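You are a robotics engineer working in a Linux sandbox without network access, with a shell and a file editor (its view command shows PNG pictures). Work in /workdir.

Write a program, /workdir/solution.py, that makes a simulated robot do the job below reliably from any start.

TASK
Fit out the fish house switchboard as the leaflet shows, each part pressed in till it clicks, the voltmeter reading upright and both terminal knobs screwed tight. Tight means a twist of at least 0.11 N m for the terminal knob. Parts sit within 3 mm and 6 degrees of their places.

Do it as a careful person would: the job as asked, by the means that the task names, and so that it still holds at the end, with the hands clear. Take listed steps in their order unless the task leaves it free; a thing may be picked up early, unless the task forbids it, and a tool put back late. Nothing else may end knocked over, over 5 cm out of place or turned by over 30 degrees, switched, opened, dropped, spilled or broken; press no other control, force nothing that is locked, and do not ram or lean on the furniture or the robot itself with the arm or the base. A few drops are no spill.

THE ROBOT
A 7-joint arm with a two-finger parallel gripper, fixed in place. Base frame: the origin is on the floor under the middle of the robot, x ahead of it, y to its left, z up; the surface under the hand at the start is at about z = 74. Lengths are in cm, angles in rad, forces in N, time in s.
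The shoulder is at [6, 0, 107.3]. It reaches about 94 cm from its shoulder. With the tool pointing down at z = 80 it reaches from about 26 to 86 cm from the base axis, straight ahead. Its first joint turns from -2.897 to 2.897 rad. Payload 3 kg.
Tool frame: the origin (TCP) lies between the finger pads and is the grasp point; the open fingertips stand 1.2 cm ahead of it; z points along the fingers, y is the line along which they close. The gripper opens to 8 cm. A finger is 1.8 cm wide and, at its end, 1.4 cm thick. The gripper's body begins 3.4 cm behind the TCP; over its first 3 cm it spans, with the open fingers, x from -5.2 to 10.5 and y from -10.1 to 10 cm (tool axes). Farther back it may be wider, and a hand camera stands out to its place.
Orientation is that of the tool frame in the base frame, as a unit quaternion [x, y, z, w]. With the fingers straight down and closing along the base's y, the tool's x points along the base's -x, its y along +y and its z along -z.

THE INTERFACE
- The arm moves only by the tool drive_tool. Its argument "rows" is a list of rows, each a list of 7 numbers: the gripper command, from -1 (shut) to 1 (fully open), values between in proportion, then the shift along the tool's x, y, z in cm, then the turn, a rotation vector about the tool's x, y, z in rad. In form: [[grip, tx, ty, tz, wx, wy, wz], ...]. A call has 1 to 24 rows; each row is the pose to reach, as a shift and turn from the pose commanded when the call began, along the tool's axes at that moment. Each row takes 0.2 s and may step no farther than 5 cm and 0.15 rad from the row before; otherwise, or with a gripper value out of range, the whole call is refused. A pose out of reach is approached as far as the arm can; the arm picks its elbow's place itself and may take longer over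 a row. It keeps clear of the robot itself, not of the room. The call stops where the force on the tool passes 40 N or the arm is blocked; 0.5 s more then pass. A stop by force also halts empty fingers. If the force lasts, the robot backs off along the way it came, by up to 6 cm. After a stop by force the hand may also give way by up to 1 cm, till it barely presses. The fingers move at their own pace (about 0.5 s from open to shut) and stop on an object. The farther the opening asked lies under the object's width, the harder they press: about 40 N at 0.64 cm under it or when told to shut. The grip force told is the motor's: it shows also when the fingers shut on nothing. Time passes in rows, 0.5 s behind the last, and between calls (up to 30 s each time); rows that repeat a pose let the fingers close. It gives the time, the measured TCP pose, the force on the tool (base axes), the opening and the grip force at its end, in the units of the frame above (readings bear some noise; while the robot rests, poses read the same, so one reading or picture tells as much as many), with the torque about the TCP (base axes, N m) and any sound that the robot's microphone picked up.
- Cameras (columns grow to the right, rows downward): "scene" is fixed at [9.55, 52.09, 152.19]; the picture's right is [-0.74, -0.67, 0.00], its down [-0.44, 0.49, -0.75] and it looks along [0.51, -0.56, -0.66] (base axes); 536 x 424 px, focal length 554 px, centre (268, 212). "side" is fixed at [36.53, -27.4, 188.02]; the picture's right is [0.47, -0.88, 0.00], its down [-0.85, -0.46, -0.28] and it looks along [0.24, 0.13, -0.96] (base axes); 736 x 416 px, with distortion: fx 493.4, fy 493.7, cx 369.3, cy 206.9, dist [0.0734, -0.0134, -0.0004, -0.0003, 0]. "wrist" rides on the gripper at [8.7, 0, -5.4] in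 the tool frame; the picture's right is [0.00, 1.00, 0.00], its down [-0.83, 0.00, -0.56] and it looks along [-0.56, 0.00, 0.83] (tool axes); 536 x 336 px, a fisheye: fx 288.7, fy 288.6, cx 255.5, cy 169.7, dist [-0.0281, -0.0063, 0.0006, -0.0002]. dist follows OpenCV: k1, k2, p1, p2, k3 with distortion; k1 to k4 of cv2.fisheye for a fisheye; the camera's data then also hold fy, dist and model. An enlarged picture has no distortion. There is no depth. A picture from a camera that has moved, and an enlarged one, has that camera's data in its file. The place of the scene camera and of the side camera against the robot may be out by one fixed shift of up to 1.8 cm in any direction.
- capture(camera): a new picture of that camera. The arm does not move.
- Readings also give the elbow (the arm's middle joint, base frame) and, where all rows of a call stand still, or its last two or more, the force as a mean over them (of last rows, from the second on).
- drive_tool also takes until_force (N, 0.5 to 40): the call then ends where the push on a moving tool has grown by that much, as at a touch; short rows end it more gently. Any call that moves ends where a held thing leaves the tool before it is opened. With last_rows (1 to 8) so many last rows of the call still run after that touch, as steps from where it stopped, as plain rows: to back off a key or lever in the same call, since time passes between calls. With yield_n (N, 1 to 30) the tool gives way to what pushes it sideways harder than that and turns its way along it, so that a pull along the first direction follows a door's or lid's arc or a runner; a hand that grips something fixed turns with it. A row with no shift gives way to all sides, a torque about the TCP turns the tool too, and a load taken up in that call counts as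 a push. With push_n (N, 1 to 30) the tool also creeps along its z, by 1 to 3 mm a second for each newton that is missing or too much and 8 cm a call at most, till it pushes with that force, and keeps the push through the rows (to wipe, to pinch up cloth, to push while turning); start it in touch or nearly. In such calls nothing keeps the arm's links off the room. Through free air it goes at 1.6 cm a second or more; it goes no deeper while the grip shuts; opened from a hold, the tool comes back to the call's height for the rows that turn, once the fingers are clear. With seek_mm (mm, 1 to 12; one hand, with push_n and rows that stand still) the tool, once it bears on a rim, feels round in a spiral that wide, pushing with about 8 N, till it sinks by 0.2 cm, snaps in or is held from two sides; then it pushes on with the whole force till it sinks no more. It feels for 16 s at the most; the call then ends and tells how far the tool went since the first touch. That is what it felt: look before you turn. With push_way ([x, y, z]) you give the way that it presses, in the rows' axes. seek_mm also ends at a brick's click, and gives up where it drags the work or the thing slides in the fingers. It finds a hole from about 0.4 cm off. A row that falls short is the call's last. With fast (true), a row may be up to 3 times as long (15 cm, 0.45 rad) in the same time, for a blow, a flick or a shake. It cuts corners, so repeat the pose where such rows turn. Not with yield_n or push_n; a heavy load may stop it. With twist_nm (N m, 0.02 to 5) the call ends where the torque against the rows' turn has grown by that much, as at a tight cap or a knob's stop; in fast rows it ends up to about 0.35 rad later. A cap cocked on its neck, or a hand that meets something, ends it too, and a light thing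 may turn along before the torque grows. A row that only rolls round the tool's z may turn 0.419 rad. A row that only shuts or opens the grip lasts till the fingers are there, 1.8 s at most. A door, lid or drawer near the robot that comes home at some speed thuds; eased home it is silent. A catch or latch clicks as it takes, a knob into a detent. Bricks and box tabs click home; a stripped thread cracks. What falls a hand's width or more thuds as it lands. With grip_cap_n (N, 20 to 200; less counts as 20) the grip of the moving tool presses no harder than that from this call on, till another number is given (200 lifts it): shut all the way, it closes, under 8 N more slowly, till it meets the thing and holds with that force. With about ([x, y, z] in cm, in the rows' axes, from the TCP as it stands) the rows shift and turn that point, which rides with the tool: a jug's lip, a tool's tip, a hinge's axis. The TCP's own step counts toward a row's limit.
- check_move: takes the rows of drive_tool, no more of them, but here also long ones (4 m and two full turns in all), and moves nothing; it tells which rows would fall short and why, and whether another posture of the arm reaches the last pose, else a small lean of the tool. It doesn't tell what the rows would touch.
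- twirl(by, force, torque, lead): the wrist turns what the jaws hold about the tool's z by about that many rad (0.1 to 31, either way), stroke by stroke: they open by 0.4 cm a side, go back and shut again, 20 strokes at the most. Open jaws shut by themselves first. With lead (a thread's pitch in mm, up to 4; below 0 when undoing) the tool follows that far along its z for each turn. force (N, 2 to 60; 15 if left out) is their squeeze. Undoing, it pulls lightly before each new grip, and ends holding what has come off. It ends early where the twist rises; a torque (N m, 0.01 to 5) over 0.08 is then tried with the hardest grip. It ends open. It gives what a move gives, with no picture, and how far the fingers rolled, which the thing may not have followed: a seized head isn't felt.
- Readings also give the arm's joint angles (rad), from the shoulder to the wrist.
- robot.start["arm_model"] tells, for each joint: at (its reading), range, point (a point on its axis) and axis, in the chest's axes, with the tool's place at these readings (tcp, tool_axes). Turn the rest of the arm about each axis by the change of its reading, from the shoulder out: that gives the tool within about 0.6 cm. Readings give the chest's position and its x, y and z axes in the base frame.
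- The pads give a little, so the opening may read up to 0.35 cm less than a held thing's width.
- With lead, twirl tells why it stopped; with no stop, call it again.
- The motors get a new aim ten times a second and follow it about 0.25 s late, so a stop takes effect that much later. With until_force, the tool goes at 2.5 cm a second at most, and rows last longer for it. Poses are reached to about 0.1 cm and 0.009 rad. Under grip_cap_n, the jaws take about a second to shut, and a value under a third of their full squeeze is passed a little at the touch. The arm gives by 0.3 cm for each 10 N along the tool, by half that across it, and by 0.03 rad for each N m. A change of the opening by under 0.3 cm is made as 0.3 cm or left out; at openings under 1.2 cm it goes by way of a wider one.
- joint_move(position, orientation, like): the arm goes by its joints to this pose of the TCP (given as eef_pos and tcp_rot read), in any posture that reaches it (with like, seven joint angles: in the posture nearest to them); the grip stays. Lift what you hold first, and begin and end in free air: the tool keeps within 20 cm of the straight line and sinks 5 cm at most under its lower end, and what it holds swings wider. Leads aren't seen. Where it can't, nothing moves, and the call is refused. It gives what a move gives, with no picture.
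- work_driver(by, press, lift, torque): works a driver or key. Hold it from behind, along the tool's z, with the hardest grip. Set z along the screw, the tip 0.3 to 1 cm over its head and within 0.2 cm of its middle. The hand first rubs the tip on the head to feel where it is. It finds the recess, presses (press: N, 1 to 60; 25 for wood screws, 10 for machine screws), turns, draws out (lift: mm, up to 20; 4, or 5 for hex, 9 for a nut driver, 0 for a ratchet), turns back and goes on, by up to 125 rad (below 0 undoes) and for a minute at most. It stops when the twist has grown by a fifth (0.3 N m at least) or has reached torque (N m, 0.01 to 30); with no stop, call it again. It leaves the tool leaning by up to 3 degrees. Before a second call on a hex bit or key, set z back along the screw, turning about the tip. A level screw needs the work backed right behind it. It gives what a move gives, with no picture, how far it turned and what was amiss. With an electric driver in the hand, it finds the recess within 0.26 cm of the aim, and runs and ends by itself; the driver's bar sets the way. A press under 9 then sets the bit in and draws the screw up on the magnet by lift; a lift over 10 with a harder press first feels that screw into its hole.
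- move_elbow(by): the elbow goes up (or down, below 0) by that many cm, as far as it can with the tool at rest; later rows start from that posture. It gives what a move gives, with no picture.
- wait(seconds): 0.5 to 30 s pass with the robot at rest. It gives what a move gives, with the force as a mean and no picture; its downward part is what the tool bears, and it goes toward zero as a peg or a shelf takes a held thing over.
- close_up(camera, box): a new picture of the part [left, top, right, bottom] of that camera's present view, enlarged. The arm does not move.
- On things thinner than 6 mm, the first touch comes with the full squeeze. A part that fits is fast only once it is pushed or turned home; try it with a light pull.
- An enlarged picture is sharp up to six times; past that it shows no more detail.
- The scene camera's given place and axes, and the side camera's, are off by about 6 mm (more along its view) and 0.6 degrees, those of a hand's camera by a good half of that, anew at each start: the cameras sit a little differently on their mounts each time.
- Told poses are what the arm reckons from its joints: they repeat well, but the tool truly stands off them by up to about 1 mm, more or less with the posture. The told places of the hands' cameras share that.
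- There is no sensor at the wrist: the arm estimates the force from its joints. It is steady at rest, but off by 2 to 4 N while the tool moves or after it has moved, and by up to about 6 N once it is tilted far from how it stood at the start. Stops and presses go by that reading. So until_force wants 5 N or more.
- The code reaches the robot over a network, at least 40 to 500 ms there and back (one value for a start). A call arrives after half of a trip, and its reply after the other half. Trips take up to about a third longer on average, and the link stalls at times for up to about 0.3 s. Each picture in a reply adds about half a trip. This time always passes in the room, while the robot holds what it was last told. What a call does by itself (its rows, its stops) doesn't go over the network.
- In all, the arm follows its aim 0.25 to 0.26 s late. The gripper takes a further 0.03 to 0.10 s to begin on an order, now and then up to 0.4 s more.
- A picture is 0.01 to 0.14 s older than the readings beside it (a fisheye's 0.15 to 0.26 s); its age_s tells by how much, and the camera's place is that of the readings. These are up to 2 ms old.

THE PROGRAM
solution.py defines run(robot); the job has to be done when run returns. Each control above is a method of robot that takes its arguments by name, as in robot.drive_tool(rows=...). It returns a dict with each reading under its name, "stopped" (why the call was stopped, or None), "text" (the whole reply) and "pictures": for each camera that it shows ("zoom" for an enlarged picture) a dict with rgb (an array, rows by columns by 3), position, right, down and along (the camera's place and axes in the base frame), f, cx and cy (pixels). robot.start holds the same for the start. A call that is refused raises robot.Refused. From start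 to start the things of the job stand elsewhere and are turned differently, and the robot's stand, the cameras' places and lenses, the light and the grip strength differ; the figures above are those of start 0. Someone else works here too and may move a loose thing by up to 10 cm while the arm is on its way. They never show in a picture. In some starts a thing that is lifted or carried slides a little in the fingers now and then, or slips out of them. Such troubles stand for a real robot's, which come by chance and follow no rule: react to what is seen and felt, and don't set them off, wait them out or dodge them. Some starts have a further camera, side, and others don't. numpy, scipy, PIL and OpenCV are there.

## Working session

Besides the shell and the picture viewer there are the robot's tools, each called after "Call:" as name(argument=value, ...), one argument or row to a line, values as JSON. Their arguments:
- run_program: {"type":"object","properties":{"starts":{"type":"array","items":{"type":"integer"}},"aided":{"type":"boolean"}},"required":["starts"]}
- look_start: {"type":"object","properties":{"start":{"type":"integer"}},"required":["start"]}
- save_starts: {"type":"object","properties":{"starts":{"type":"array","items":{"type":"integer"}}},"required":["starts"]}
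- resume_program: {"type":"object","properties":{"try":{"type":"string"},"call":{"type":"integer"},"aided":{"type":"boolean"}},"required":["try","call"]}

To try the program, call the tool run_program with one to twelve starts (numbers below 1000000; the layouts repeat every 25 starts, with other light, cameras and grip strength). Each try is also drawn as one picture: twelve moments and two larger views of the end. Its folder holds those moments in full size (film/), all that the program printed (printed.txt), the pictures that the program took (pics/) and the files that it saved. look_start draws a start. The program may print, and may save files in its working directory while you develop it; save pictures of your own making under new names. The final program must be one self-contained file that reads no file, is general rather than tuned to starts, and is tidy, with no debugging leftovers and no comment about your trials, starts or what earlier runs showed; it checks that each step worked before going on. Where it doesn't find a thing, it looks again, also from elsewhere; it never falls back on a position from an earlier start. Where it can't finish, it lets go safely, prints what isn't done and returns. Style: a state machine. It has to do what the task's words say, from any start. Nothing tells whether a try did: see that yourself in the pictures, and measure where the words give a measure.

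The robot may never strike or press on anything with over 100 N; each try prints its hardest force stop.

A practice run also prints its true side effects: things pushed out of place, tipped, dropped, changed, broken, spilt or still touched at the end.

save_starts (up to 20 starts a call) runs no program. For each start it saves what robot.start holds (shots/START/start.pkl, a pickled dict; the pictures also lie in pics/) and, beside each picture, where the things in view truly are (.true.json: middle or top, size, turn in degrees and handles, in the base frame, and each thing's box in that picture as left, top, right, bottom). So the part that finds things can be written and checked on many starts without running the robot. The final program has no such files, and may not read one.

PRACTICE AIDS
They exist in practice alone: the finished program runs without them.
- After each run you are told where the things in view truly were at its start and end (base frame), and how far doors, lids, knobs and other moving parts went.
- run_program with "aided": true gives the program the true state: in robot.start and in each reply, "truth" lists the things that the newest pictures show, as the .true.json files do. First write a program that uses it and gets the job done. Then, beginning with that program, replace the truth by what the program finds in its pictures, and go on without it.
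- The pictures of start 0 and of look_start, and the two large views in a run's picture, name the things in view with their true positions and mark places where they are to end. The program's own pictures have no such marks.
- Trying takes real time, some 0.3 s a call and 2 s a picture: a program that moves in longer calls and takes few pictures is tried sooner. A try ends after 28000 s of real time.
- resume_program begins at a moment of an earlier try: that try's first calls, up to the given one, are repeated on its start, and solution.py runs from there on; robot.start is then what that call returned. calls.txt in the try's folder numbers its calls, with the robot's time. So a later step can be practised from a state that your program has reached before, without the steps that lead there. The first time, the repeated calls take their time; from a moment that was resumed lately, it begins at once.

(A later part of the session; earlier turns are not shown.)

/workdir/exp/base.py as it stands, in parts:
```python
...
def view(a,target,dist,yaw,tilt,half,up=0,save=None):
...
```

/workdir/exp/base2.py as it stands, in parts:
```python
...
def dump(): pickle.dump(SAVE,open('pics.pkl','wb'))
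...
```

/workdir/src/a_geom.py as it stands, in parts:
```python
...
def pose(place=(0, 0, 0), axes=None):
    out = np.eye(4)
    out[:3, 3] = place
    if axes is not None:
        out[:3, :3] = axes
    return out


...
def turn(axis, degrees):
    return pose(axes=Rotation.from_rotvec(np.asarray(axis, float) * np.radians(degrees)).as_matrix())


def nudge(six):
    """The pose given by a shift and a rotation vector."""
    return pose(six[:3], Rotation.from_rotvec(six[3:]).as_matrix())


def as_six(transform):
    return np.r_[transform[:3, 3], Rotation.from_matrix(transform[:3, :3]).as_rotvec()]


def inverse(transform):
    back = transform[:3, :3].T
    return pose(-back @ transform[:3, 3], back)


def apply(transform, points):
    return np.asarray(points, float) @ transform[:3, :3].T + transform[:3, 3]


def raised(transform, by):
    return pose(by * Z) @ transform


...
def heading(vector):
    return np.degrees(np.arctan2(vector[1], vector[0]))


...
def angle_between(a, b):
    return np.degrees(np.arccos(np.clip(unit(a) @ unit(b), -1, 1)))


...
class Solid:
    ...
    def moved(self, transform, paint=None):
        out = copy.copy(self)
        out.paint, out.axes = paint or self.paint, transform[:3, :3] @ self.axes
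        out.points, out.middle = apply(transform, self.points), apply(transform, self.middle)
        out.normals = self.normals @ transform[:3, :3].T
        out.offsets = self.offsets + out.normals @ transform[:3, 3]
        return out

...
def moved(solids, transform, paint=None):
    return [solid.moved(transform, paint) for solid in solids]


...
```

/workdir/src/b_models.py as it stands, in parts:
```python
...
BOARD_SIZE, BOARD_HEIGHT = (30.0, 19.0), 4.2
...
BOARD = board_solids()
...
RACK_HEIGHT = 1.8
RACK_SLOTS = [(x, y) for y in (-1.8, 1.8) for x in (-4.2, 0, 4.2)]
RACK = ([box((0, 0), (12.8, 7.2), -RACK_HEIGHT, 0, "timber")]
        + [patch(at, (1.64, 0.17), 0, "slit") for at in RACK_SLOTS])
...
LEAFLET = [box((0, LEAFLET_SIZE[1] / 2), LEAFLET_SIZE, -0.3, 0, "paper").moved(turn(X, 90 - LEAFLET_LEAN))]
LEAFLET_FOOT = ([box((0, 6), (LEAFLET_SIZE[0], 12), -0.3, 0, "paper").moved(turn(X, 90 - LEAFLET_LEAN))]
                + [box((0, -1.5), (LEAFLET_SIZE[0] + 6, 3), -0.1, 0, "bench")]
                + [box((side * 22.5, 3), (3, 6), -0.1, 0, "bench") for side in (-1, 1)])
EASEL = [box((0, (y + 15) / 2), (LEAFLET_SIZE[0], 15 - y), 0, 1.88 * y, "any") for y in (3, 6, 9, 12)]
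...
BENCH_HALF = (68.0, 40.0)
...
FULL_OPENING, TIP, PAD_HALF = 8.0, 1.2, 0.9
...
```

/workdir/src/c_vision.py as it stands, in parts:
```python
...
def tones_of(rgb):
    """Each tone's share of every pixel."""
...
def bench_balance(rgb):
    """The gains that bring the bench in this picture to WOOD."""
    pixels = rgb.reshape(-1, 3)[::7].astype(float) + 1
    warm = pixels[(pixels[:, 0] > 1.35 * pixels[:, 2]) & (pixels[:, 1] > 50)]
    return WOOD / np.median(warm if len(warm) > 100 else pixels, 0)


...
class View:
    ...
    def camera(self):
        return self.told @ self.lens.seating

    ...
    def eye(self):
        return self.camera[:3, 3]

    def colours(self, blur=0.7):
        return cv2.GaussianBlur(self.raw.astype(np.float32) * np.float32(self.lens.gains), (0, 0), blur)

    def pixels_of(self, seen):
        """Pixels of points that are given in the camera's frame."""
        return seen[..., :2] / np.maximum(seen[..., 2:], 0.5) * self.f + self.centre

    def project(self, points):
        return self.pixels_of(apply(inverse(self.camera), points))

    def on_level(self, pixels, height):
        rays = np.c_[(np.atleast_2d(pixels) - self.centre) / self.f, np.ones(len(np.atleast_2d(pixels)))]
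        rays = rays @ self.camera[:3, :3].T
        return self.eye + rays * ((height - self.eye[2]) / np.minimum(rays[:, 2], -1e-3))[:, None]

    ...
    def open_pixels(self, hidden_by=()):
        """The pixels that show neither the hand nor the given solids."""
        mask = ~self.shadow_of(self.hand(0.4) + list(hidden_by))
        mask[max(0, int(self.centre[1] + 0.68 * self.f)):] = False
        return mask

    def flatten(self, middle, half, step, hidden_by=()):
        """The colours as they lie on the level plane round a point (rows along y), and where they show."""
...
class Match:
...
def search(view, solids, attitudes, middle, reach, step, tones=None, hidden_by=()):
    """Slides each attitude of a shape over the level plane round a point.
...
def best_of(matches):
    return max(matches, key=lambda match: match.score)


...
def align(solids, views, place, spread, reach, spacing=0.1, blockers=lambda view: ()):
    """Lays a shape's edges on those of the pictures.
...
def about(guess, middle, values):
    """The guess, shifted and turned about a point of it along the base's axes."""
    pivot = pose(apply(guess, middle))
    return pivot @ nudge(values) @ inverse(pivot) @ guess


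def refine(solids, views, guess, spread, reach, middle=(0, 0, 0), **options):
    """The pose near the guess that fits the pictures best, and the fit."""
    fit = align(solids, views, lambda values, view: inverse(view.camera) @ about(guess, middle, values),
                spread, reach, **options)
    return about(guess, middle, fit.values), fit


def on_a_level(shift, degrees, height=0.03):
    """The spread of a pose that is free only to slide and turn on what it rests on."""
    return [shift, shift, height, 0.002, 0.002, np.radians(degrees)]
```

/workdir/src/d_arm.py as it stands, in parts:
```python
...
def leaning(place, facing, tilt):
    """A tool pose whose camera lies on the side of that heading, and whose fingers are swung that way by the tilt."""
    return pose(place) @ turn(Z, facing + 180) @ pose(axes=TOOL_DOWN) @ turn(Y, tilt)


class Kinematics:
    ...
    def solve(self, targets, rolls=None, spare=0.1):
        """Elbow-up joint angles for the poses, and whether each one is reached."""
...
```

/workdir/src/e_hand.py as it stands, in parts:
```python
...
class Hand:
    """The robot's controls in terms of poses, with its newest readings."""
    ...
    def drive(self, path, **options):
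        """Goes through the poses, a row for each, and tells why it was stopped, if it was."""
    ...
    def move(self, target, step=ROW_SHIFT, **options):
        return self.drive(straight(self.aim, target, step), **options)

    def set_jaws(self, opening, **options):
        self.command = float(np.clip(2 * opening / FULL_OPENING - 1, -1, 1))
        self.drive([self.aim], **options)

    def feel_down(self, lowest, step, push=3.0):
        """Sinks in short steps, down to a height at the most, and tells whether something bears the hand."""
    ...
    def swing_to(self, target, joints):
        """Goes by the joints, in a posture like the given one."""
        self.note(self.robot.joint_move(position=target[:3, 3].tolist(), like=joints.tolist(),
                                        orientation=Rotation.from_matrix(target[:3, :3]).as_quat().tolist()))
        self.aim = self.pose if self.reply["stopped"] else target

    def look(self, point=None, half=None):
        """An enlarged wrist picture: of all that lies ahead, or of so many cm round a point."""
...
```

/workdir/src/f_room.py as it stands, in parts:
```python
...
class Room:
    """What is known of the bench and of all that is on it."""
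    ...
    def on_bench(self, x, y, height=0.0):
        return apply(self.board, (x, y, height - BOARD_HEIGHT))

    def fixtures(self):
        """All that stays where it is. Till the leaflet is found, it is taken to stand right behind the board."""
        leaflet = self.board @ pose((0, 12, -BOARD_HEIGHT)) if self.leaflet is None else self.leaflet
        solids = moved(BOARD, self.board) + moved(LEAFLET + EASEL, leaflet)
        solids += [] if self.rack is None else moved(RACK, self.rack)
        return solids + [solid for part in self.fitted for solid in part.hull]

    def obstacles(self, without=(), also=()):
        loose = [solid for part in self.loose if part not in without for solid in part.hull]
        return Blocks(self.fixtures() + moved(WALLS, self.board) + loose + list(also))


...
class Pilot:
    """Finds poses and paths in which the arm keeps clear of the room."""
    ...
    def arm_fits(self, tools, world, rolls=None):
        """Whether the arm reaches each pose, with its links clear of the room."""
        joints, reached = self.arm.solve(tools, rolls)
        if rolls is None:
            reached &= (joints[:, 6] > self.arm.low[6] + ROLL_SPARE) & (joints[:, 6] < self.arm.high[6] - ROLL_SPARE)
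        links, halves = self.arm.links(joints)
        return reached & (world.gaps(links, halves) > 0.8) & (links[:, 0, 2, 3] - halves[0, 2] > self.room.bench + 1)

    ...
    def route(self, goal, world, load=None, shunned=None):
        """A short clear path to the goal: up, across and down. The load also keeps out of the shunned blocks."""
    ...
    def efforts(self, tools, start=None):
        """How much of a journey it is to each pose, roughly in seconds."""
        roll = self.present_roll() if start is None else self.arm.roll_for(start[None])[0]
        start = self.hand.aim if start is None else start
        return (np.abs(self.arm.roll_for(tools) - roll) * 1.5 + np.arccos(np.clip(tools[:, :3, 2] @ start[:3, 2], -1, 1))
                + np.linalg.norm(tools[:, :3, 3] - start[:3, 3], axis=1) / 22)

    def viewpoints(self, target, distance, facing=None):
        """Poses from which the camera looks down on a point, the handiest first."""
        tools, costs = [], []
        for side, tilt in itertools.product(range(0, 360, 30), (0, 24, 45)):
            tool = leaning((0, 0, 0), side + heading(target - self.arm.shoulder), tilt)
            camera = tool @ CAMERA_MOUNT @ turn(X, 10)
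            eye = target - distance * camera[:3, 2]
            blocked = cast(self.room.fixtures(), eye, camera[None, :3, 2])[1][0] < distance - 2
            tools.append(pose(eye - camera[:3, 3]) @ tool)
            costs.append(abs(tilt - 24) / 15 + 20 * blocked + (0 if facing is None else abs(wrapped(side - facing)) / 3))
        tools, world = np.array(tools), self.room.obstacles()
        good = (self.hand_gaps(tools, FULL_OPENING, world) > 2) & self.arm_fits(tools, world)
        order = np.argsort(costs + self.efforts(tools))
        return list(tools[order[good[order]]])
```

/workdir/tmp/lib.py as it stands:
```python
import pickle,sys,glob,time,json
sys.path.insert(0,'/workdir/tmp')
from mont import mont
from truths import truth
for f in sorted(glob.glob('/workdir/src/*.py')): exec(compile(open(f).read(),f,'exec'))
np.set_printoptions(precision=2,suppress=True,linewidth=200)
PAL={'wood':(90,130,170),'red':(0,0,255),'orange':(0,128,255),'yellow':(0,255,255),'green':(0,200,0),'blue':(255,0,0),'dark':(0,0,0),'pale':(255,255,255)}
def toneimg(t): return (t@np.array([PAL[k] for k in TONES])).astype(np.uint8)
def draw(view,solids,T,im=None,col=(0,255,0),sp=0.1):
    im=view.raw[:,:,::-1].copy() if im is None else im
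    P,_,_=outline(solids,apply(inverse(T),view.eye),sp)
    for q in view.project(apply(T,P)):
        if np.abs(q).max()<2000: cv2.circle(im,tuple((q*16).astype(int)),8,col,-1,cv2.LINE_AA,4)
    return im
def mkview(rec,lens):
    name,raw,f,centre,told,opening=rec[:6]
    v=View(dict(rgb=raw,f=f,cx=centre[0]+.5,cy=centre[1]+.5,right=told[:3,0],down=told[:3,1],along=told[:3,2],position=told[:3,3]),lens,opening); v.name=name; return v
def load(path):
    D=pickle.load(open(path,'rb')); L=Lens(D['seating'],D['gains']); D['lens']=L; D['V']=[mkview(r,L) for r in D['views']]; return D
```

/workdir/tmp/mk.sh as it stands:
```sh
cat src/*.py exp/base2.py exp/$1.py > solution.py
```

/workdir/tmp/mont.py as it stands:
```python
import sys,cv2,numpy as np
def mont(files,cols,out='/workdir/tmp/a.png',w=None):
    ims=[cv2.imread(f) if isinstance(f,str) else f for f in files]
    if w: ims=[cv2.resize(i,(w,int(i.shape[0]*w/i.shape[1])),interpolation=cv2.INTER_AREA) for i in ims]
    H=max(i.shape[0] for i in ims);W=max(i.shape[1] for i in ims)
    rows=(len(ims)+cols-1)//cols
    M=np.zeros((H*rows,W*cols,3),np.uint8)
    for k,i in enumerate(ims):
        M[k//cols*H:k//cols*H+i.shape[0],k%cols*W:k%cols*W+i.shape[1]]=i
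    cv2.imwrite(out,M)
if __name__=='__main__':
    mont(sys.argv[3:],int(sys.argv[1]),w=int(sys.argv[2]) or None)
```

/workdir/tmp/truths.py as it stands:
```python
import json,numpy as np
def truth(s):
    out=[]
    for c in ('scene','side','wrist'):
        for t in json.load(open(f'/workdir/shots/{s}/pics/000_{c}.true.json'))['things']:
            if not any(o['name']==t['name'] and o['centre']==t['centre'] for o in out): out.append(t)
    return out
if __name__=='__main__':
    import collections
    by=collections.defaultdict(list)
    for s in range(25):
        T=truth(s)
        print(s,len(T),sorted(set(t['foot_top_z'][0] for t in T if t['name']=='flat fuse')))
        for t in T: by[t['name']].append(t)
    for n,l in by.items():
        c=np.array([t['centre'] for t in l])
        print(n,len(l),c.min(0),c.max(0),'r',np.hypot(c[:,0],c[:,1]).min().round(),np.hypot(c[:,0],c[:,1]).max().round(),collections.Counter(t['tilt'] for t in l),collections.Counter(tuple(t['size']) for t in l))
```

```bash
cd /workdir/tmp && cat > t.py <<'E'
from lib import *
# scatter of traits in survey views
ims=[]
for s in (4,21,23):
    D=load(f'/workdir/runs/014_start{s}/survey.pkl'); print(D['lens'].gains)
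    A=np.zeros((2,500,500)); 
    for v in D['V']:
        if v.name!='survey': continue
        c=v.colours()[v.open_pixels()]; L=np.log(c+8); t=np.c_[L[:,0]-L[:,1],L[:,1]-L[:,2],L[:,1]]
        A[0]+=np.histogram2d(t[:,1],t[:,0],500,[[-1,1.5],[-1,1.5]])[0]
        A[1]+=np.histogram2d(t[:,2],t[:,0],500,[[3,5.8],[-1,1.5]])[0]
        print(np.percentile(v.raw.reshape(-1,3),[50,99],0).ravel(),bench_balance(v.raw))
    for a in A:
        im=cv2.applyColorMap((np.log1p(a)/np.log1p(a.max())*255).astype(np.uint8)[::-1].copy(),cv2.COLORMAP_JET)
        for k in (100,200,300,400): cv2.line(im,(k,0),(k,499),(90,90,90)); cv2.line(im,(0,k),(499,k),(90,90,90))
        ims.append(im)
mont(ims[0::2]+ims[1::2],3)
E
python t.py
```

```text
[0.84 0.85 0.86]
[212. 168. 119. 255. 238. 217.] [0.75 0.75 0.72]
[236. 182. 131. 255. 240. 179.] [0.67 0.67 0.65]
[213. 162. 111. 255. 236. 210.] [0.78 0.78 0.76]
[190. 147. 113. 255. 246. 221.] [0.89 0.88 0.81]
[182. 131.  87. 255. 234. 210.] [0.93 0.98 0.98]
[196. 145.  95. 255. 209. 178.] [0.85 0.88 0.88]
[1.05 1.03 1.02]
[150. 124.  96. 222. 184. 144.] [1.04 1.   0.89]
[200. 160. 118. 241. 207. 187.] [0.81 0.77 0.74]
[172. 140. 102. 220. 196. 176.] [0.94 0.91 0.85]
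[155. 129. 100. 222. 204. 183.] [1.08 1.   0.94]
[149. 112.  75. 204. 183. 164.] [1.13 1.13 1.12]
[151. 115.  76. 203. 166. 137.] [1.1  1.1  1.09]
[1.13 1.1  1.09]
[143. 115.  82. 201. 165. 135.] [1.12 1.09 1.04]
[171. 139.  99. 219. 181. 140.] [0.93 0.88 0.86]
[162. 128.  91. 213. 194. 173.] [1.02 0.98 0.92]
[142. 113.  86. 211. 195. 174.] [1.16 1.12 1.05]
[131.  99.  65. 192. 176. 156.] [1.27 1.27 1.27]
[151. 114.  76. 208. 169. 140.] [1.1  1.1  1.09]
```

View /workdir/tmp/a.png

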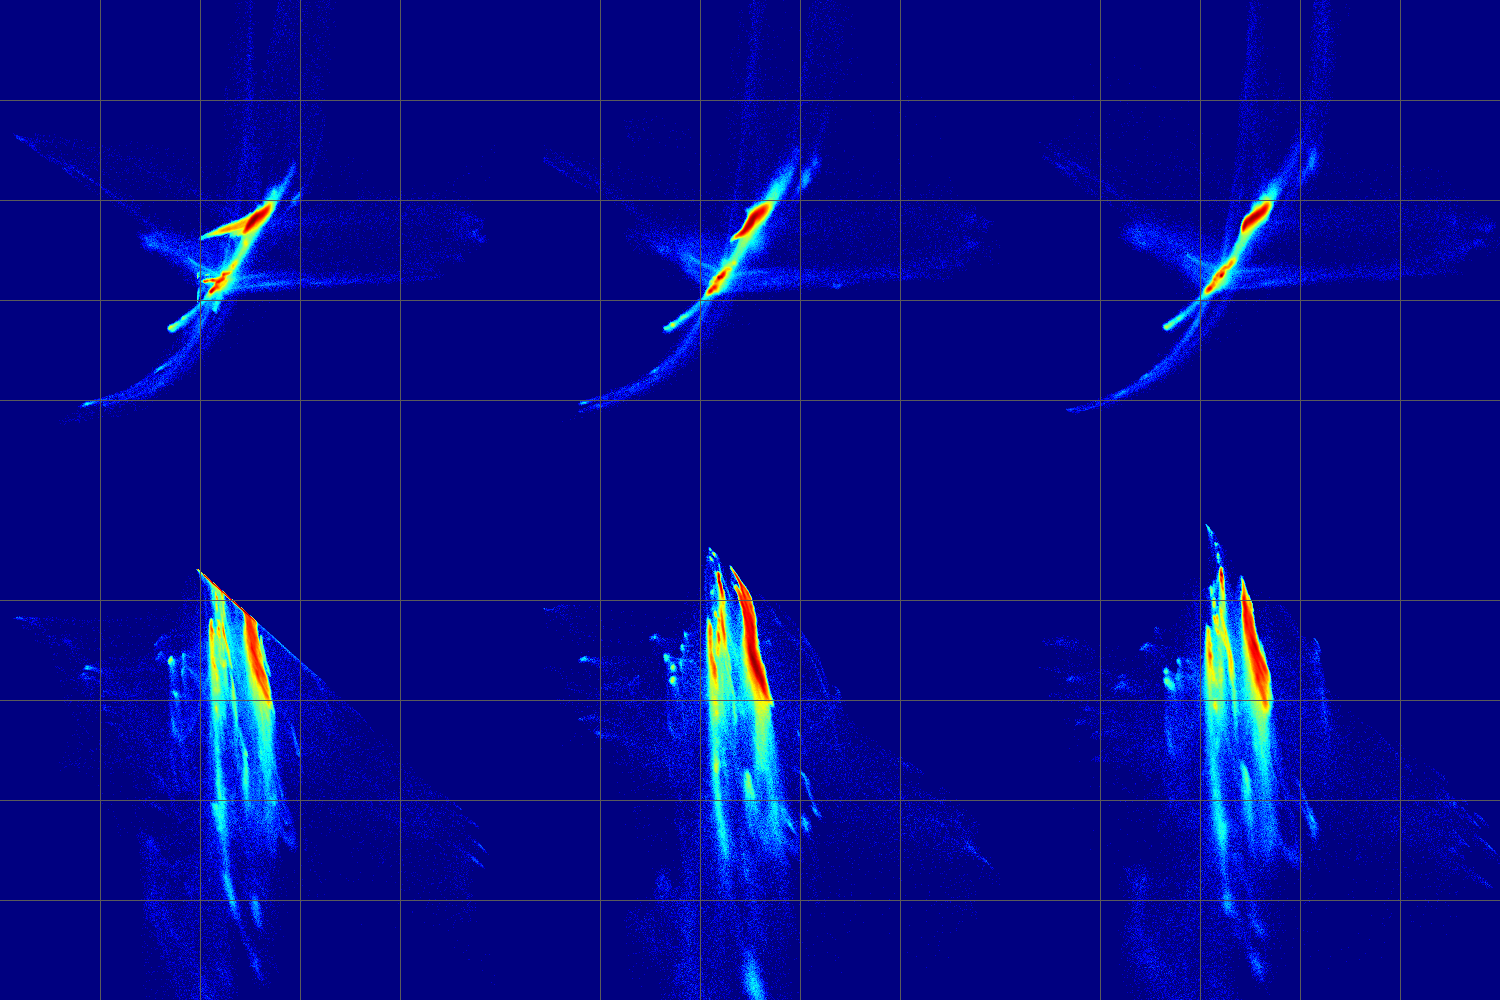

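```bash
cd /workdir && python - <<'E'
import re
p='src/c_vision.py'; s=open(p).read()
s=s.replace('''    def colours(self, blur=0.7):
        return cv2.GaussianBlur(self.raw.astype(np.float32) * np.float32(self.lens.gains), (0, 0), blur)
''','''    def colours(self, blur=0.7):
        """The balanced picture. Where the red is overexposed, it is told from the other two colours."""
        rgb = self.raw.astype(np.float32) * np.float32(self.lens.gains)
        likely = rgb[..., 1] * np.clip(rgb[..., 1] / (rgb[..., 2] + 1), 1, 1.45) ** 0.65
        rgb[..., 0] = np.maximum(rgb[..., 0], likely * (self.raw[..., 0] > 246))
        return cv2.GaussianBlur(rgb, (0, 0), blur)
''')
open(p,'w').write(s)
p='src/f_room.py'; s=open(p).read()
s=s.replace('''        leaflet = self.board @ pose((0, 12, -BOARD_HEIGHT)) if self.leaflet is None else self.leaflet
        solids = moved(BOARD, self.board) + moved(LEAFLET + EASEL, leaflet)
''','''        guesses = [self.board @ pose((x, 12, -BOARD_HEIGHT)) for x in (-12, 12)]
        solids = moved(BOARD, self.board)
        for leaflet in guesses if self.leaflet is None else [self.leaflet]:
            solids += moved(LEAFLET + EASEL, leaflet)
''')
s=s.replace("def viewpoints(self, target, distance, facing=None):","def viewpoints(self, target, distance, facing=None, tilts=(0, 24, 45)):")
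s=s.replace("itertools.product(range(0, 360, 30), (0, 24, 45))","itertools.product(range(0, 360, 30), tilts)")
open(p,'w').write(s)
E
cat > src/g_finding.py <<'E'
# ---------------------------------------------------------------- finding things

def find_board(view, bench):
    """The board's pose in a wide picture, or None."""
    middle = view.on_level(view.centre - (0, 0.1 * view.f), bench + BOARD_HEIGHT)[0]
    attitudes = [pose(middle[2] * Z) @ turn(Z, yaw) for yaw in range(0, 360, 6)]
    match = best_of(search(view, [solid for solid in BOARD if solid.radius > 1], attitudes, middle, 36, 0.6))
    board, fit = refine(BOARD, [view], match.pose, on_a_level(1, 5, 0.5), 1.0, spacing=0.3)
    return board if fit.support > 0.55 and fit.length > 100 else None


def calibrate(lens, room, views, reach, height_spread):
    """Fits the camera's seating and the board's pose together, and tells how well they agree with the pictures."""
    seating, board = lens.seating, room.board
    fit = align(BOARD, views, lambda x, view: inverse(view.told @ seating @ nudge(x[:6])) @ about(board, (0, 0, 0), x[6:]),
                [0.6] * 3 + [0.012] * 3 + on_a_level(1, 3, height_spread), reach, spacing=0.25)
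    lens.seating, room.board = seating @ nudge(fit.values[:6]), about(board, (0, 0, 0), fit.values[6:])
    return fit.support


def find_leaflet(view, room):
    """The leaflet's pose behind the board, or None."""
    attitudes = [pose(room.bench * Z) @ turn(Z, heading(room.board[:3, 0]) + yaw) for yaw in range(-24, 25, 3)]
    match = best_of(search(view, LEAFLET_FOOT, attitudes, room.on_bench(0, 20), 20, 0.6,
                           hidden_by=moved(BOARD, room.board)))
    leaflet, fit = refine(LEAFLET, [view], match.pose, on_a_level(1, 3, 0.2), 1.0, spacing=0.4)
    return leaflet if fit.support > 0.5 and fit.length > 25 else None


def find_rack(view, room):
    """The likeliest pose of the rack, which is told from the bench only by its six slits; or None."""
    step, middle = 0.15, view.on_level(view.centre, room.bench + RACK_HEIGHT)[0]
    rgb, shown = view.flatten(middle, 30, step, room.fixtures())
    timber = cv2.blur(tones_of(rgb)[..., 0] * shown, (21, 21)) > 0.75
    slits = cv2.morphologyEx(np.log(rgb.sum(2) + 30), cv2.MORPH_BLACKHAT, np.ones((5, 5), np.uint8))
    slits = cv2.dilate(slits, np.ones((3, 3), np.uint8)) * timber
    best = Match(0.08, 0, None)
    for yaw in range(0, 180, 2):
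        marks = apply(turn(Z, yaw), [(x + dx, y, 0) for x, y in RACK_SLOTS for dx in (-0.5, 0, 0.5)])
        scores = np.min([np.roll(slits, -np.round(mark[1::-1] / step).astype(int), (0, 1)) for mark in marks], 0)
        _, score, _, where = cv2.minMaxLoc(cv2.blur(scores, (3, 3)))
        if score > best.score:
            best = Match(score, 0, pose(middle + (*(np.array(where) - len(scores) // 2) * step, 0)) @ turn(Z, yaw))
    return best.pose


def foreign_pixels(view, room):
    """Which pixels look at the bench from near enough, and which of those show something else."""
    pixels = np.indices(view.shape)[::-1].reshape(2, -1).T
    spots = view.on_level(pixels, room.bench)
    near = np.linalg.norm(spots - view.eye, axis=1) < min(55, 2.2 * (view.eye[2] - room.bench))
    within = (np.abs(apply(inverse(room.board), spots)[:, :2]) < BENCH_HALF).all(1)
    looked = (near & within).reshape(view.shape) & view.open_pixels(s for s in room.fixtures() if s.paint != "timber")
    looked = ndimage.binary_erosion(looked, iterations=3)
    return looked, looked & ndimage.binary_opening(tones_of(view.colours())[..., 0] < 0.5, np.ones((3, 3)))


def blobs(view, mask, level):
    """The middle and the radius of each patch of the mask that is large enough for a part."""
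    labels, count = ndimage.label(ndimage.binary_closing(mask, iterations=2))
    found = []
    for label in range(1, count + 1):
        spots = view.on_level(np.argwhere(labels == label)[:, ::-1], level)
        middle = spots.mean(0)
        if len(spots) * (np.linalg.norm(middle - view.eye) / view.f) ** 2 > 0.4:
            found.append((middle, np.linalg.norm(spots - middle, axis=1).max()))
    return found
E
cat > tmp/t.py <<'E'
from lib import *
ims=[]
for s in (4,21,23):
    D=load(f'/workdir/runs/014_start{s}/survey.pkl'); room=Room(D['board']); V=[v for v in D['V'] if v.name=='survey']
    for v in V:
        t=time.time(); L=find_leaflet(v,room); t1=time.time(); 
        print(s,'leaflet',None if L is None else ((inverse(room.board)@L)[:3,3],round(heading((inverse(room.board)@L)[:3,0]),1)),round(t1-t,1))
        if L is not None: LL=L
    room.leaflet=LL
    for v in V:
        t=time.time(); R=find_rack(v,room); t1=time.time(); 
        print(s,'rack',None if R is None else ((inverse(room.board)@R)[:3,3],round(heading((inverse(room.board)@R)[:3,0]),1)),round(t1-t,1))
    for v in V:
        t=time.time(); looked,m=foreign_pixels(v,room); B=blobs(v,m,room.bench+1); 
        im=v.raw[:,:,::-1].copy(); im[~looked]//=2
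        for c,r in B: cv2.circle(im,tuple(v.project(c).astype(int)),int(r*v.f/np.linalg.norm(c-v.eye))+3,(0,255,0))
        ims.append(im)
    print(time.time()-t)
mont(ims,6,w=330)
E
cd tmp && python t.py
```

```text
4 leaflet None 0.1
4 leaflet None 0.2
4 leaflet (array([-6.02, 19.29, -4.13]), np.float64(-6.2)) 0.1
4 leaflet (array([-5.06, 19.11, -4.57]), np.float64(-6.4)) 0.1
4 leaflet (array([-4.39, 18.77, -4.18]), np.float64(-6.5)) 0.1
4 leaflet None 0.1
4 rack None 0.4
4 rack None 0.5
4 rack None 0.5
4 rack None 0.5
4 rack None 0.5
4 rack (array([26.94, -9.06, -2.42]), np.float64(-179.1)) 0.4
0.16814804077148438
21 leaflet None 0.1
21 leaflet None 0.1
21 leaflet None 0.1
21 leaflet (array([-3.04, 17.99, -4.09]), np.float64(8.7)) 0.1
21 leaflet (array([-3.13, 18.28, -4.18]), np.float64(8.7)) 0.1
21 leaflet None 0.1
21 rack None 0.5
21 rack None 0.5
21 rack None 0.5
21 rack None 0.6
21 rack (array([26.99, -8.89, -2.43]), np.float64(-179.6)) 0.6
21 rack (array([27.08, -8.89, -2.43]), np.float64(-179.6)) 0.7
0.18032240867614746
23 leaflet None 0.1
23 leaflet None 0.1
23 leaflet (array([-7.38, 20.09, -4.25]), np.float64(0.4)) 0.1
23 leaflet (array([-5.55, 20.6 , -3.91]), np.float64(0.5)) 0.1
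23 leaflet (array([-5.82, 21.19, -4.28]), np.float64(0.5)) 0.1
23 leaflet None 0.1
23 rack None 0.7
23 rack None 0.6
23 rack None 0.6
23 rack None 0.5
23 rack None 0.5
23 rack (array([27.33, -8.49, -2.32]), np.float64(180.0)) 0.4
0.17398953437805176
```

View /workdir/tmp/a.png

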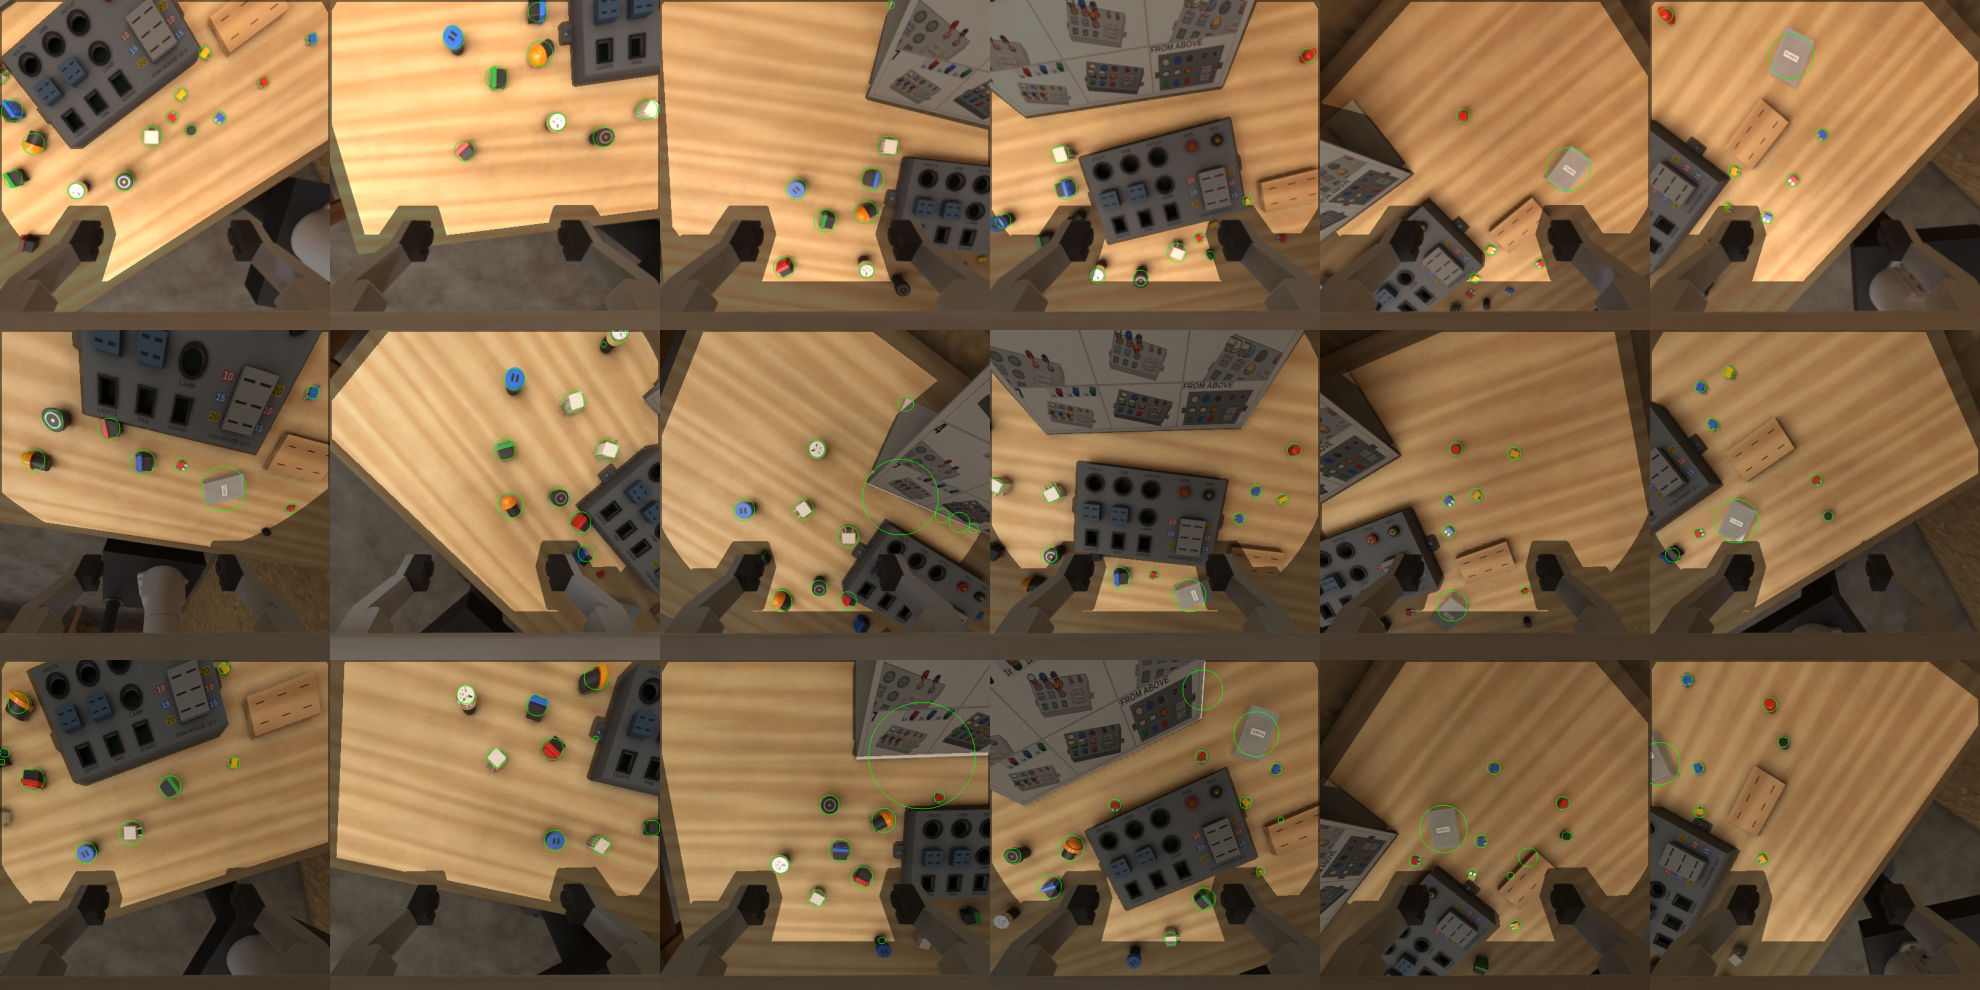

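```bash
cd /workdir && df -h . | tail -1; ls runs/015_start0/pics | head -6; cat runs/015_start0/pics/$(ls runs/015_start0/pics | grep zoom.json | head -1); cat > exp/e11.py <<'E'
import time
def run(robot):
    h=Hand(robot); D={'views':[]}
    def keep(name,v): D['views'].append((name,None,v.f,v.centre,v.told,v.opening)); return v
    for az in (0,-45,45):
        T=pose((6,0,0))@turn(Z,az)@leaning((37,0,106),180,10)
        h.swing_to(T,h.arm.solve(T)[0][0])
        v=keep('first',h.look()); h.lens.gains=bench_balance(v.raw)
        B=find_board(v,74)
        if B is not None: break
    print('board',az,B[:3,3],round(heading(B[:3,0]),1))
    room=Room(B); P=Pilot(h,room)
    def go(tools):
        for T in tools[:4]:
            path=P.route(T,room.obstacles())
            if path is not None:
                r=h.drive(path+[T])
                if r: print('STOP',r)
                if np.linalg.norm((h.pose-T)[:3,3])>.3: print('SHORT',(h.pose-T)[:3,3])
                return True
        print('no route',len(tools))
    views=[]
    for facing,tilt in ((180,45),(90,0),(0,0),(270,45)):
        if go(P.viewpoints(B[:3,3],27,facing,[tilt])): views.append(keep('cal',h.look(B[:3,3],19)))
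    def cal(reach,height):
        s=calibrate(h.lens,room,views,reach,height)
        print('cal',as_six(h.lens.seating)*[1,1,1,57,57,57],room.board[:3,3],round(heading(room.board[:3,0]),2),round(s,2))
    cal(1.2,.5)
    h.lens.gains=np.median([bench_balance(v.raw) for v in views],0)
    spot=apply(room.board,(4,-7,0)); h.set_jaws(0)
    T=min([leaning(spot+(TIP+2.5)*Z,a,0) for a in range(0,360,90)],key=lambda t:P.efforts(t[None])[0]+9*(not P.arm_fits(t[None],room.obstacles())[0]))
    go([T]); h.move(raised(T,-1.2)); ok=h.feel_down(spot[2]+TIP-1.3,.3); z=h.pose[2,3]-TIP; print('touch',ok,round(z,3),h.force)
    h.move(T); h.set_jaws(8)
    room.board=raised(room.board,z-room.board[2,3]); cal(.4,.003)
    seen=[]
    for x,y in ((0,12),(33,10),(33,-20),(0,-20),(-33,-20),(-33,10)):
        go(P.viewpoints(room.on_bench(x,y),36,180 if room.leaflet is None else None)); v=keep('survey',h.look())
        if room.leaflet is None:
            room.leaflet=L=find_leaflet(v,room); print('leaflet',None if L is None else ((inverse(room.board)@L)[:3,3],round(heading((inverse(room.board)@L)[:3,0]),1)))
        if room.rack is None:
            R=find_rack(v,room)
            if R is not None:
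                R,f=refine(RACK,[keep('rack',h.look(R[:3,3],9))],R,on_a_level(.5,3),.4,blockers=lambda v:room.fixtures()); Q=inverse(room.board)@R
                print('rack',Q[:3,3],round(heading(Q[:3,0]),2),round(f.support,2))
                if f.support>.6: room.rack=R
        looked,m=foreign_pixels(v,room)
        for c,r in blobs(v,m,room.bench+1):
            if sum(np.linalg.norm(c-o)<1.5 for o in seen)<2 and r<9 and angle_between(c-v.eye,v.camera[:3,2])<42:
                seen.append(c); keep(('part',c,r),h.look(c,max(3,r+1.5)))
    D.update(board=room.board,leaflet=room.leaflet,rack=room.rack,seating=h.lens.seating,gains=h.lens.gains)
    pickle.dump(D,open('survey.pkl','wb'))
E
sh tmp/mk.sh e11
```

```text
/dev/vda        252G  1.8G   80G   3% /
000_scene.json
000_scene.png
000_side.json
000_side.png
000_wrist.json
000_wrist.png
{"position": [44.97, -38.51, 98.89], "right": [0.0001, 1.0, 0.0003], "down": [1.0, -0.0001, 0.0007], "along": [0.0007, 0.0003, -1.0], "f": 643.7, "cx": 282.8, "cy": 82.3, "age_s": 0.244}
```

Call:
run_program(
  starts=[0,1,2,3],
)

```text
start 0: the program ran to its end; ended at 68 s after 68 calls; force stops 0; side effects: none; picture: runs/016_start0/film.png
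truly, at the start (base frame, cm): flat fuse middle [78.1, -4.2, 74.2], turned -166.0 degrees; flat fuse middle [48.3, -33.3, 74.2], turned 114.0 degrees; flat fuse middle [45.8, -25.9, 74.2], turned 135.0 degrees; flat fuse middle [60.9, -29.1, 74.2], turned -113.0 degrees; flat fuse middle [36.9, -34.1, 74.2], turned 130.0 degrees; flat fuse middle [43.3, -31.7, 74.2], turned 55.0 degrees; fuse cover middle [75.9, -32.7, 75.2], turned -67.0 degrees; cube relay middle [46.9, 8.7, 75.4], turned -149.0 degrees; cube relay middle [78.0, 18.3, 75.4], turned 0.0 degrees; rocker switch middle [46.2, -0.1, 75.2], turned -107.0 degrees; rocker switch middle [68.6, 14.0, 75.2], turned 137.0 degrees; rocker switch middle [51.8, -26.7, 75.2], turned 37.0 degrees; voltmeter middle [79.3, 3.4, 75.8], turned 41.0 degrees; usb charger middle [59.8, 25.5, 75.8], turned -153.0 degrees; power outlet middle [59.8, 5.4, 75.8], turned -8.0 degrees; dome lamp middle [87.9, 25.1, 75.7], turned -157.0 degrees
truly, at the end (base frame, cm): flat fuse middle [78.1, -4.2, 74.2], turned -166.0 degrees; flat fuse middle [48.3, -33.3, 74.2], turned 114.0 degrees; flat fuse middle [45.8, -25.9, 74.2], turned 135.0 degrees; flat fuse middle [60.9, -29.1, 74.2], turned -113.0 degrees; flat fuse middle [36.9, -34.1, 74.2], turned 130.0 degrees; flat fuse middle [43.3, -31.7, 74.2], turned 55.0 degrees; fuse cover middle [75.9, -32.7, 75.2], turned -67.0 degrees; cube relay middle [46.9, 8.7, 75.4], turned -149.0 degrees; cube relay middle [78.0, 18.3, 75.4], turned 0.0 degrees; rocker switch middle [46.2, -0.1, 75.2], turned -107.0 degrees; rocker switch middle [68.6, 14.0, 75.2], turned 137.0 degrees; rocker switch middle [51.8, -26.7, 75.2], turned 37.0 degrees; voltmeter middle [79.3, 3.4, 75.8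], turned 41.0 degrees; usb charger middle [59.8, 25.5, 75.8], turned -153.0 degrees; power outlet middle [59.8, 5.4, 75.8], turned -8.0 degrees; dome lamp middle [87.9, 25.1, 75.7], turned -157.0 degrees
board 0 [ 63.99 -12.26  77.96] -89.9
cal [ 0.4  -0.02 -0.12 -0.11  0.05 -0.18] [ 63.96 -11.99  78.19] -89.71 0.92
touch True 78.24 [-1.3  1.2  5.8]
cal [ 0.4  -0.01 -0.16 -0.11  0.06 -0.32] [ 63.97 -11.98  78.24] -89.57 0.92
leaflet (array([ 3.94, 21.49, -3.87]), np.float64(-0.4))
rack [26.84 -9.25 -2.41] 179.96 0.94

start 1: the program ran to its end; ended at 62 s after 68 calls; force stops 0; side effects: none; picture: runs/016_start1/film.png
truly, at the start (base frame, cm): flat fuse middle [60.1, -34.9, 74.2], turned 24.0 degrees; flat fuse middle [67.1, -10.4, 74.2], turned -131.0 degrees; flat fuse middle [47.9, -9.9, 74.2], turned -61.0 degrees; flat fuse middle [76.5, -1.5, 74.2], turned 57.0 degrees; flat fuse middle [48.1, 6.5, 74.2], turned -35.0 degrees; flat fuse middle [74.1, -13.4, 74.2], turned -121.0 degrees; fuse cover middle [46.0, -1.8, 75.2], turned 21.0 degrees; cube relay middle [35.5, 27.1, 75.4], turned -123.0 degrees; cube relay middle [48.6, 11.5, 75.4], turned 24.0 degrees; rocker switch middle [73.1, 48.0, 75.2], turned -75.0 degrees; rocker switch middle [73.0, 30.0, 75.2], turned 4.0 degrees; rocker switch middle [48.5, 17.0, 75.2], turned 9.0 degrees; voltmeter middle [80.3, 39.7, 75.8], turned 154.0 degrees; usb charger middle [42.8, 35.1, 75.8], turned 167.0 degrees; power outlet middle [52.5, 32.1, 75.8], turned -92.0 degrees; dome lamp middle [76.7, 10.1, 75.7], turned 99.0 degrees
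truly, at the end (base frame, cm): flat fuse middle [60.1, -34.9, 74.2], turned 24.0 degrees; flat fuse middle [67.1, -10.4, 74.2], turned -131.0 degrees; flat fuse middle [47.9, -9.9, 74.2], turned -61.0 degrees; flat fuse middle [76.5, -1.5, 74.2], turned 57.0 degrees; flat fuse middle [48.1, 6.5, 74.2], turned -35.0 degrees; flat fuse middle [74.1, -13.4, 74.2], turned -121.0 degrees; fuse cover middle [46.0, -1.8, 75.2], turned 21.0 degrees; cube relay middle [35.5, 27.1, 75.4], turned -123.0 degrees; cube relay middle [48.6, 11.5, 75.4], turned 24.0 degrees; rocker switch middle [73.1, 48.0, 75.2], turned -75.0 degrees; rocker switch middle [73.0, 30.0, 75.2], turned 4.0 degrees; rocker switch middle [48.5, 17.0, 75.2], turned 9.0 degrees; voltmeter middle [80.3, 39.7, 75.8], turned 154.0 degrees; usb charger middle [42.8, 35.1, 75.8], turned 167.0 degrees; power outlet middle [52.5, 32.1, 75.8], turned -92.0 degrees; dome lamp middle [76.7, 10.1, 75.7], turned 99.0 degrees
board 0 [63.86  7.97 77.49] -90.1
cal [-0.22  0.23 -0.47 -0.08  0.1   0.68] [63.97  7.98 78.2 ] -90.77 0.93
touch True 78.19 [-0.7 -0.7  6.2]
cal [-0.22  0.22 -0.46 -0.1   0.08  0.8 ] [63.98  7.98 78.19] -90.88 0.93
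leaflet (array([-2.54, 19.76, -3.88]), np.float64(7.9))
rack [27.29 -8.48 -2.46] 179.98 0.95

start 2: the program ran to its end; ended at 69 s after 71 calls; force stops 0; side effects: none; picture: runs/016_start2/film.png
truly, at the start (base frame, cm): flat fuse middle [85.0, -4.1, 74.2], turned -128.0 degrees; flat fuse middle [52.6, -22.1, 74.2], turned -172.0 degrees; flat fuse middle [55.1, 3.3, 74.2], turned 25.0 degrees; flat fuse middle [48.2, 18.7, 74.2], turned -32.0 degrees; flat fuse middle [67.0, -3.7, 74.2], turned 177.0 degrees; flat fuse middle [75.9, -3.8, 74.2], turned 106.0 degrees; fuse cover middle [48.3, -9.4, 75.2], turned -145.0 degrees; cube relay middle [69.8, 44.3, 75.4], turned -81.0 degrees; cube relay middle [52.2, 58.1, 75.4], turned 179.0 degrees; rocker switch middle [82.8, 27.7, 75.2], turned -97.0 degrees; rocker switch middle [58.4, 51.1, 75.2], turned -42.0 degrees; rocker switch middle [63.0, 38.1, 75.2], turned -162.0 degrees; voltmeter middle [78.7, 44.1, 75.8], turned -150.0 degrees; usb charger middle [47.4, 49.7, 75.8], turned 56.0 degrees; power outlet middle [53.6, 24.6, 75.8], turned 39.0 degrees; dome lamp middle [72.3, 59.6, 75.7], turned -11.0 degrees
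truly, at the end (base frame, cm): flat fuse middle [85.0, -4.1, 74.2], turned -128.0 degrees; flat fuse middle [52.6, -22.1, 74.2], turned -172.0 degrees; flat fuse middle [55.1, 3.3, 74.2], turned 25.0 degrees; flat fuse middle [48.2, 18.7, 74.2], turned -32.0 degrees; flat fuse middle [67.0, -3.7, 74.2], turned 177.0 degrees; flat fuse middle [75.9, -3.8, 74.2], turned 106.0 degrees; fuse cover middle [48.3, -9.4, 75.2], turned -145.0 degrees; cube relay middle [69.8, 44.3, 75.4], turned -81.0 degrees; cube relay middle [52.2, 58.1, 75.4], turned 179.0 degrees; rocker switch middle [82.8, 27.7, 75.2], turned -97.0 degrees; rocker switch middle [58.4, 51.1, 75.2], turned -42.0 degrees; rocker switch middle [63.0, 38.1, 75.2], turned -162.0 degrees; voltmeter middle [78.7, 44.1, 75.8], turned -150.0 degrees; usb charger middle [47.4, 49.7, 75.8], turned 56.0 degrees; power outlet middle [53.6, 24.6, 75.8], turned 39.0 degrees; dome lamp middle [72.3, 59.6, 75.7], turned -11.0 degrees
board 0 [69.55 18.06 77.88] -89.6
cal [ 0.11  0.02 -0.35  0.62 -0.1  -0.07] [68.97 17.89 78.25] -89.76 0.95
touch True 78.21 [-2.6 -1.8  9.7]
cal [ 0.11 -0.   -0.33  0.57 -0.13  0.01] [68.96 17.89 78.21] -89.84 0.95
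leaflet (array([-10.47,  23.53,  -4.56]), np.float64(0.4))
rack [26.89 -9.2  -2.52] 179.98 0.92

start 3: the program ran to its end; ended at 83 s after 69 calls; force stops 0; side effects: none; picture: runs/016_start3/film.png
truly, at the start (base frame, cm): flat fuse middle [44.6, 15.8, 74.2], turned -53.0 degrees; flat fuse middle [47.7, 4.5, 74.2], turned -30.0 degrees; flat fuse middle [57.8, -24.4, 74.2], turned 110.0 degrees; flat fuse middle [65.5, -6.8, 74.2], turned 154.0 degrees; flat fuse middle [40.7, -18.6, 74.2], turned -145.0 degrees; flat fuse middle [47.7, -4.9, 74.2], turned -39.0 degrees; fuse cover middle [75.8, -9.4, 75.2], turned 28.0 degrees; cube relay middle [57.5, 42.4, 75.4], turned 125.0 degrees; cube relay middle [84.6, 42.7, 75.4], turned 59.0 degrees; rocker switch middle [46.2, 25.7, 75.2], turned -23.0 degrees; rocker switch middle [38.0, 38.9, 75.2], turned 8.0 degrees; rocker switch middle [52.6, 34.1, 75.2], turned -162.0 degrees; voltmeter middle [36.1, 29.9, 75.8], turned 119.0 degrees; usb charger middle [38.8, 21.1, 75.8], turned 52.0 degrees; power outlet middle [54.4, 53.2, 75.8], turned -46.0 degrees; dome lamp middle [77.0, 18.0, 75.7], turned -144.0 degrees
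truly, at the end (base frame, cm): flat fuse middle [44.6, 15.8, 74.2], turned -53.0 degrees; flat fuse middle [47.7, 4.5, 74.2], turned -30.0 degrees; flat fuse middle [57.8, -24.4, 74.2], turned 110.0 degrees; flat fuse middle [65.5, -6.8, 74.2], turned 154.0 degrees; flat fuse middle [40.7, -18.6, 74.2], turned -145.0 degrees; flat fuse middle [47.7, -4.9, 74.2], turned -39.0 degrees; fuse cover middle [75.8, -9.4, 75.2], turned 28.0 degrees; cube relay middle [57.5, 42.4, 75.4], turned 125.0 degrees; cube relay middle [84.6, 42.7, 75.4], turned 59.0 degrees; rocker switch middle [46.2, 25.7, 75.2], turned -23.0 degrees; rocker switch middle [38.0, 38.9, 75.2], turned 8.0 degrees; rocker switch middle [52.6, 34.1, 75.2], turned -162.0 degrees; voltmeter middle [36.1, 29.9, 75.8], turned 119.0 degrees; usb charger middle [38.8, 21.1, 75.8], turned 52.0 degrees; power outlet middle [54.4, 53.2, 75.8], turned -46.0 degrees; dome lamp middle [77.0, 18.0, 75.7], turned -144.0 degrees
board 0 [63.72 12.71 77.65] -90.3
cal [ 0.18  0.21 -0.19 -0.53  0.09 -0.03] [64.02 13.04 78.19] -90.2 0.93
touch True 78.27 [-2.7  1.1  7.9]
cal [ 0.16  0.25 -0.26 -0.46  0.14 -0.15] [64.03 13.05 78.27] -90.06 0.93
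leaflet (array([ 5.59, 19.33, -4.16]), np.float64(1.8))
rack [27.02 -8.98 -2.41] 179.97 0.92
```

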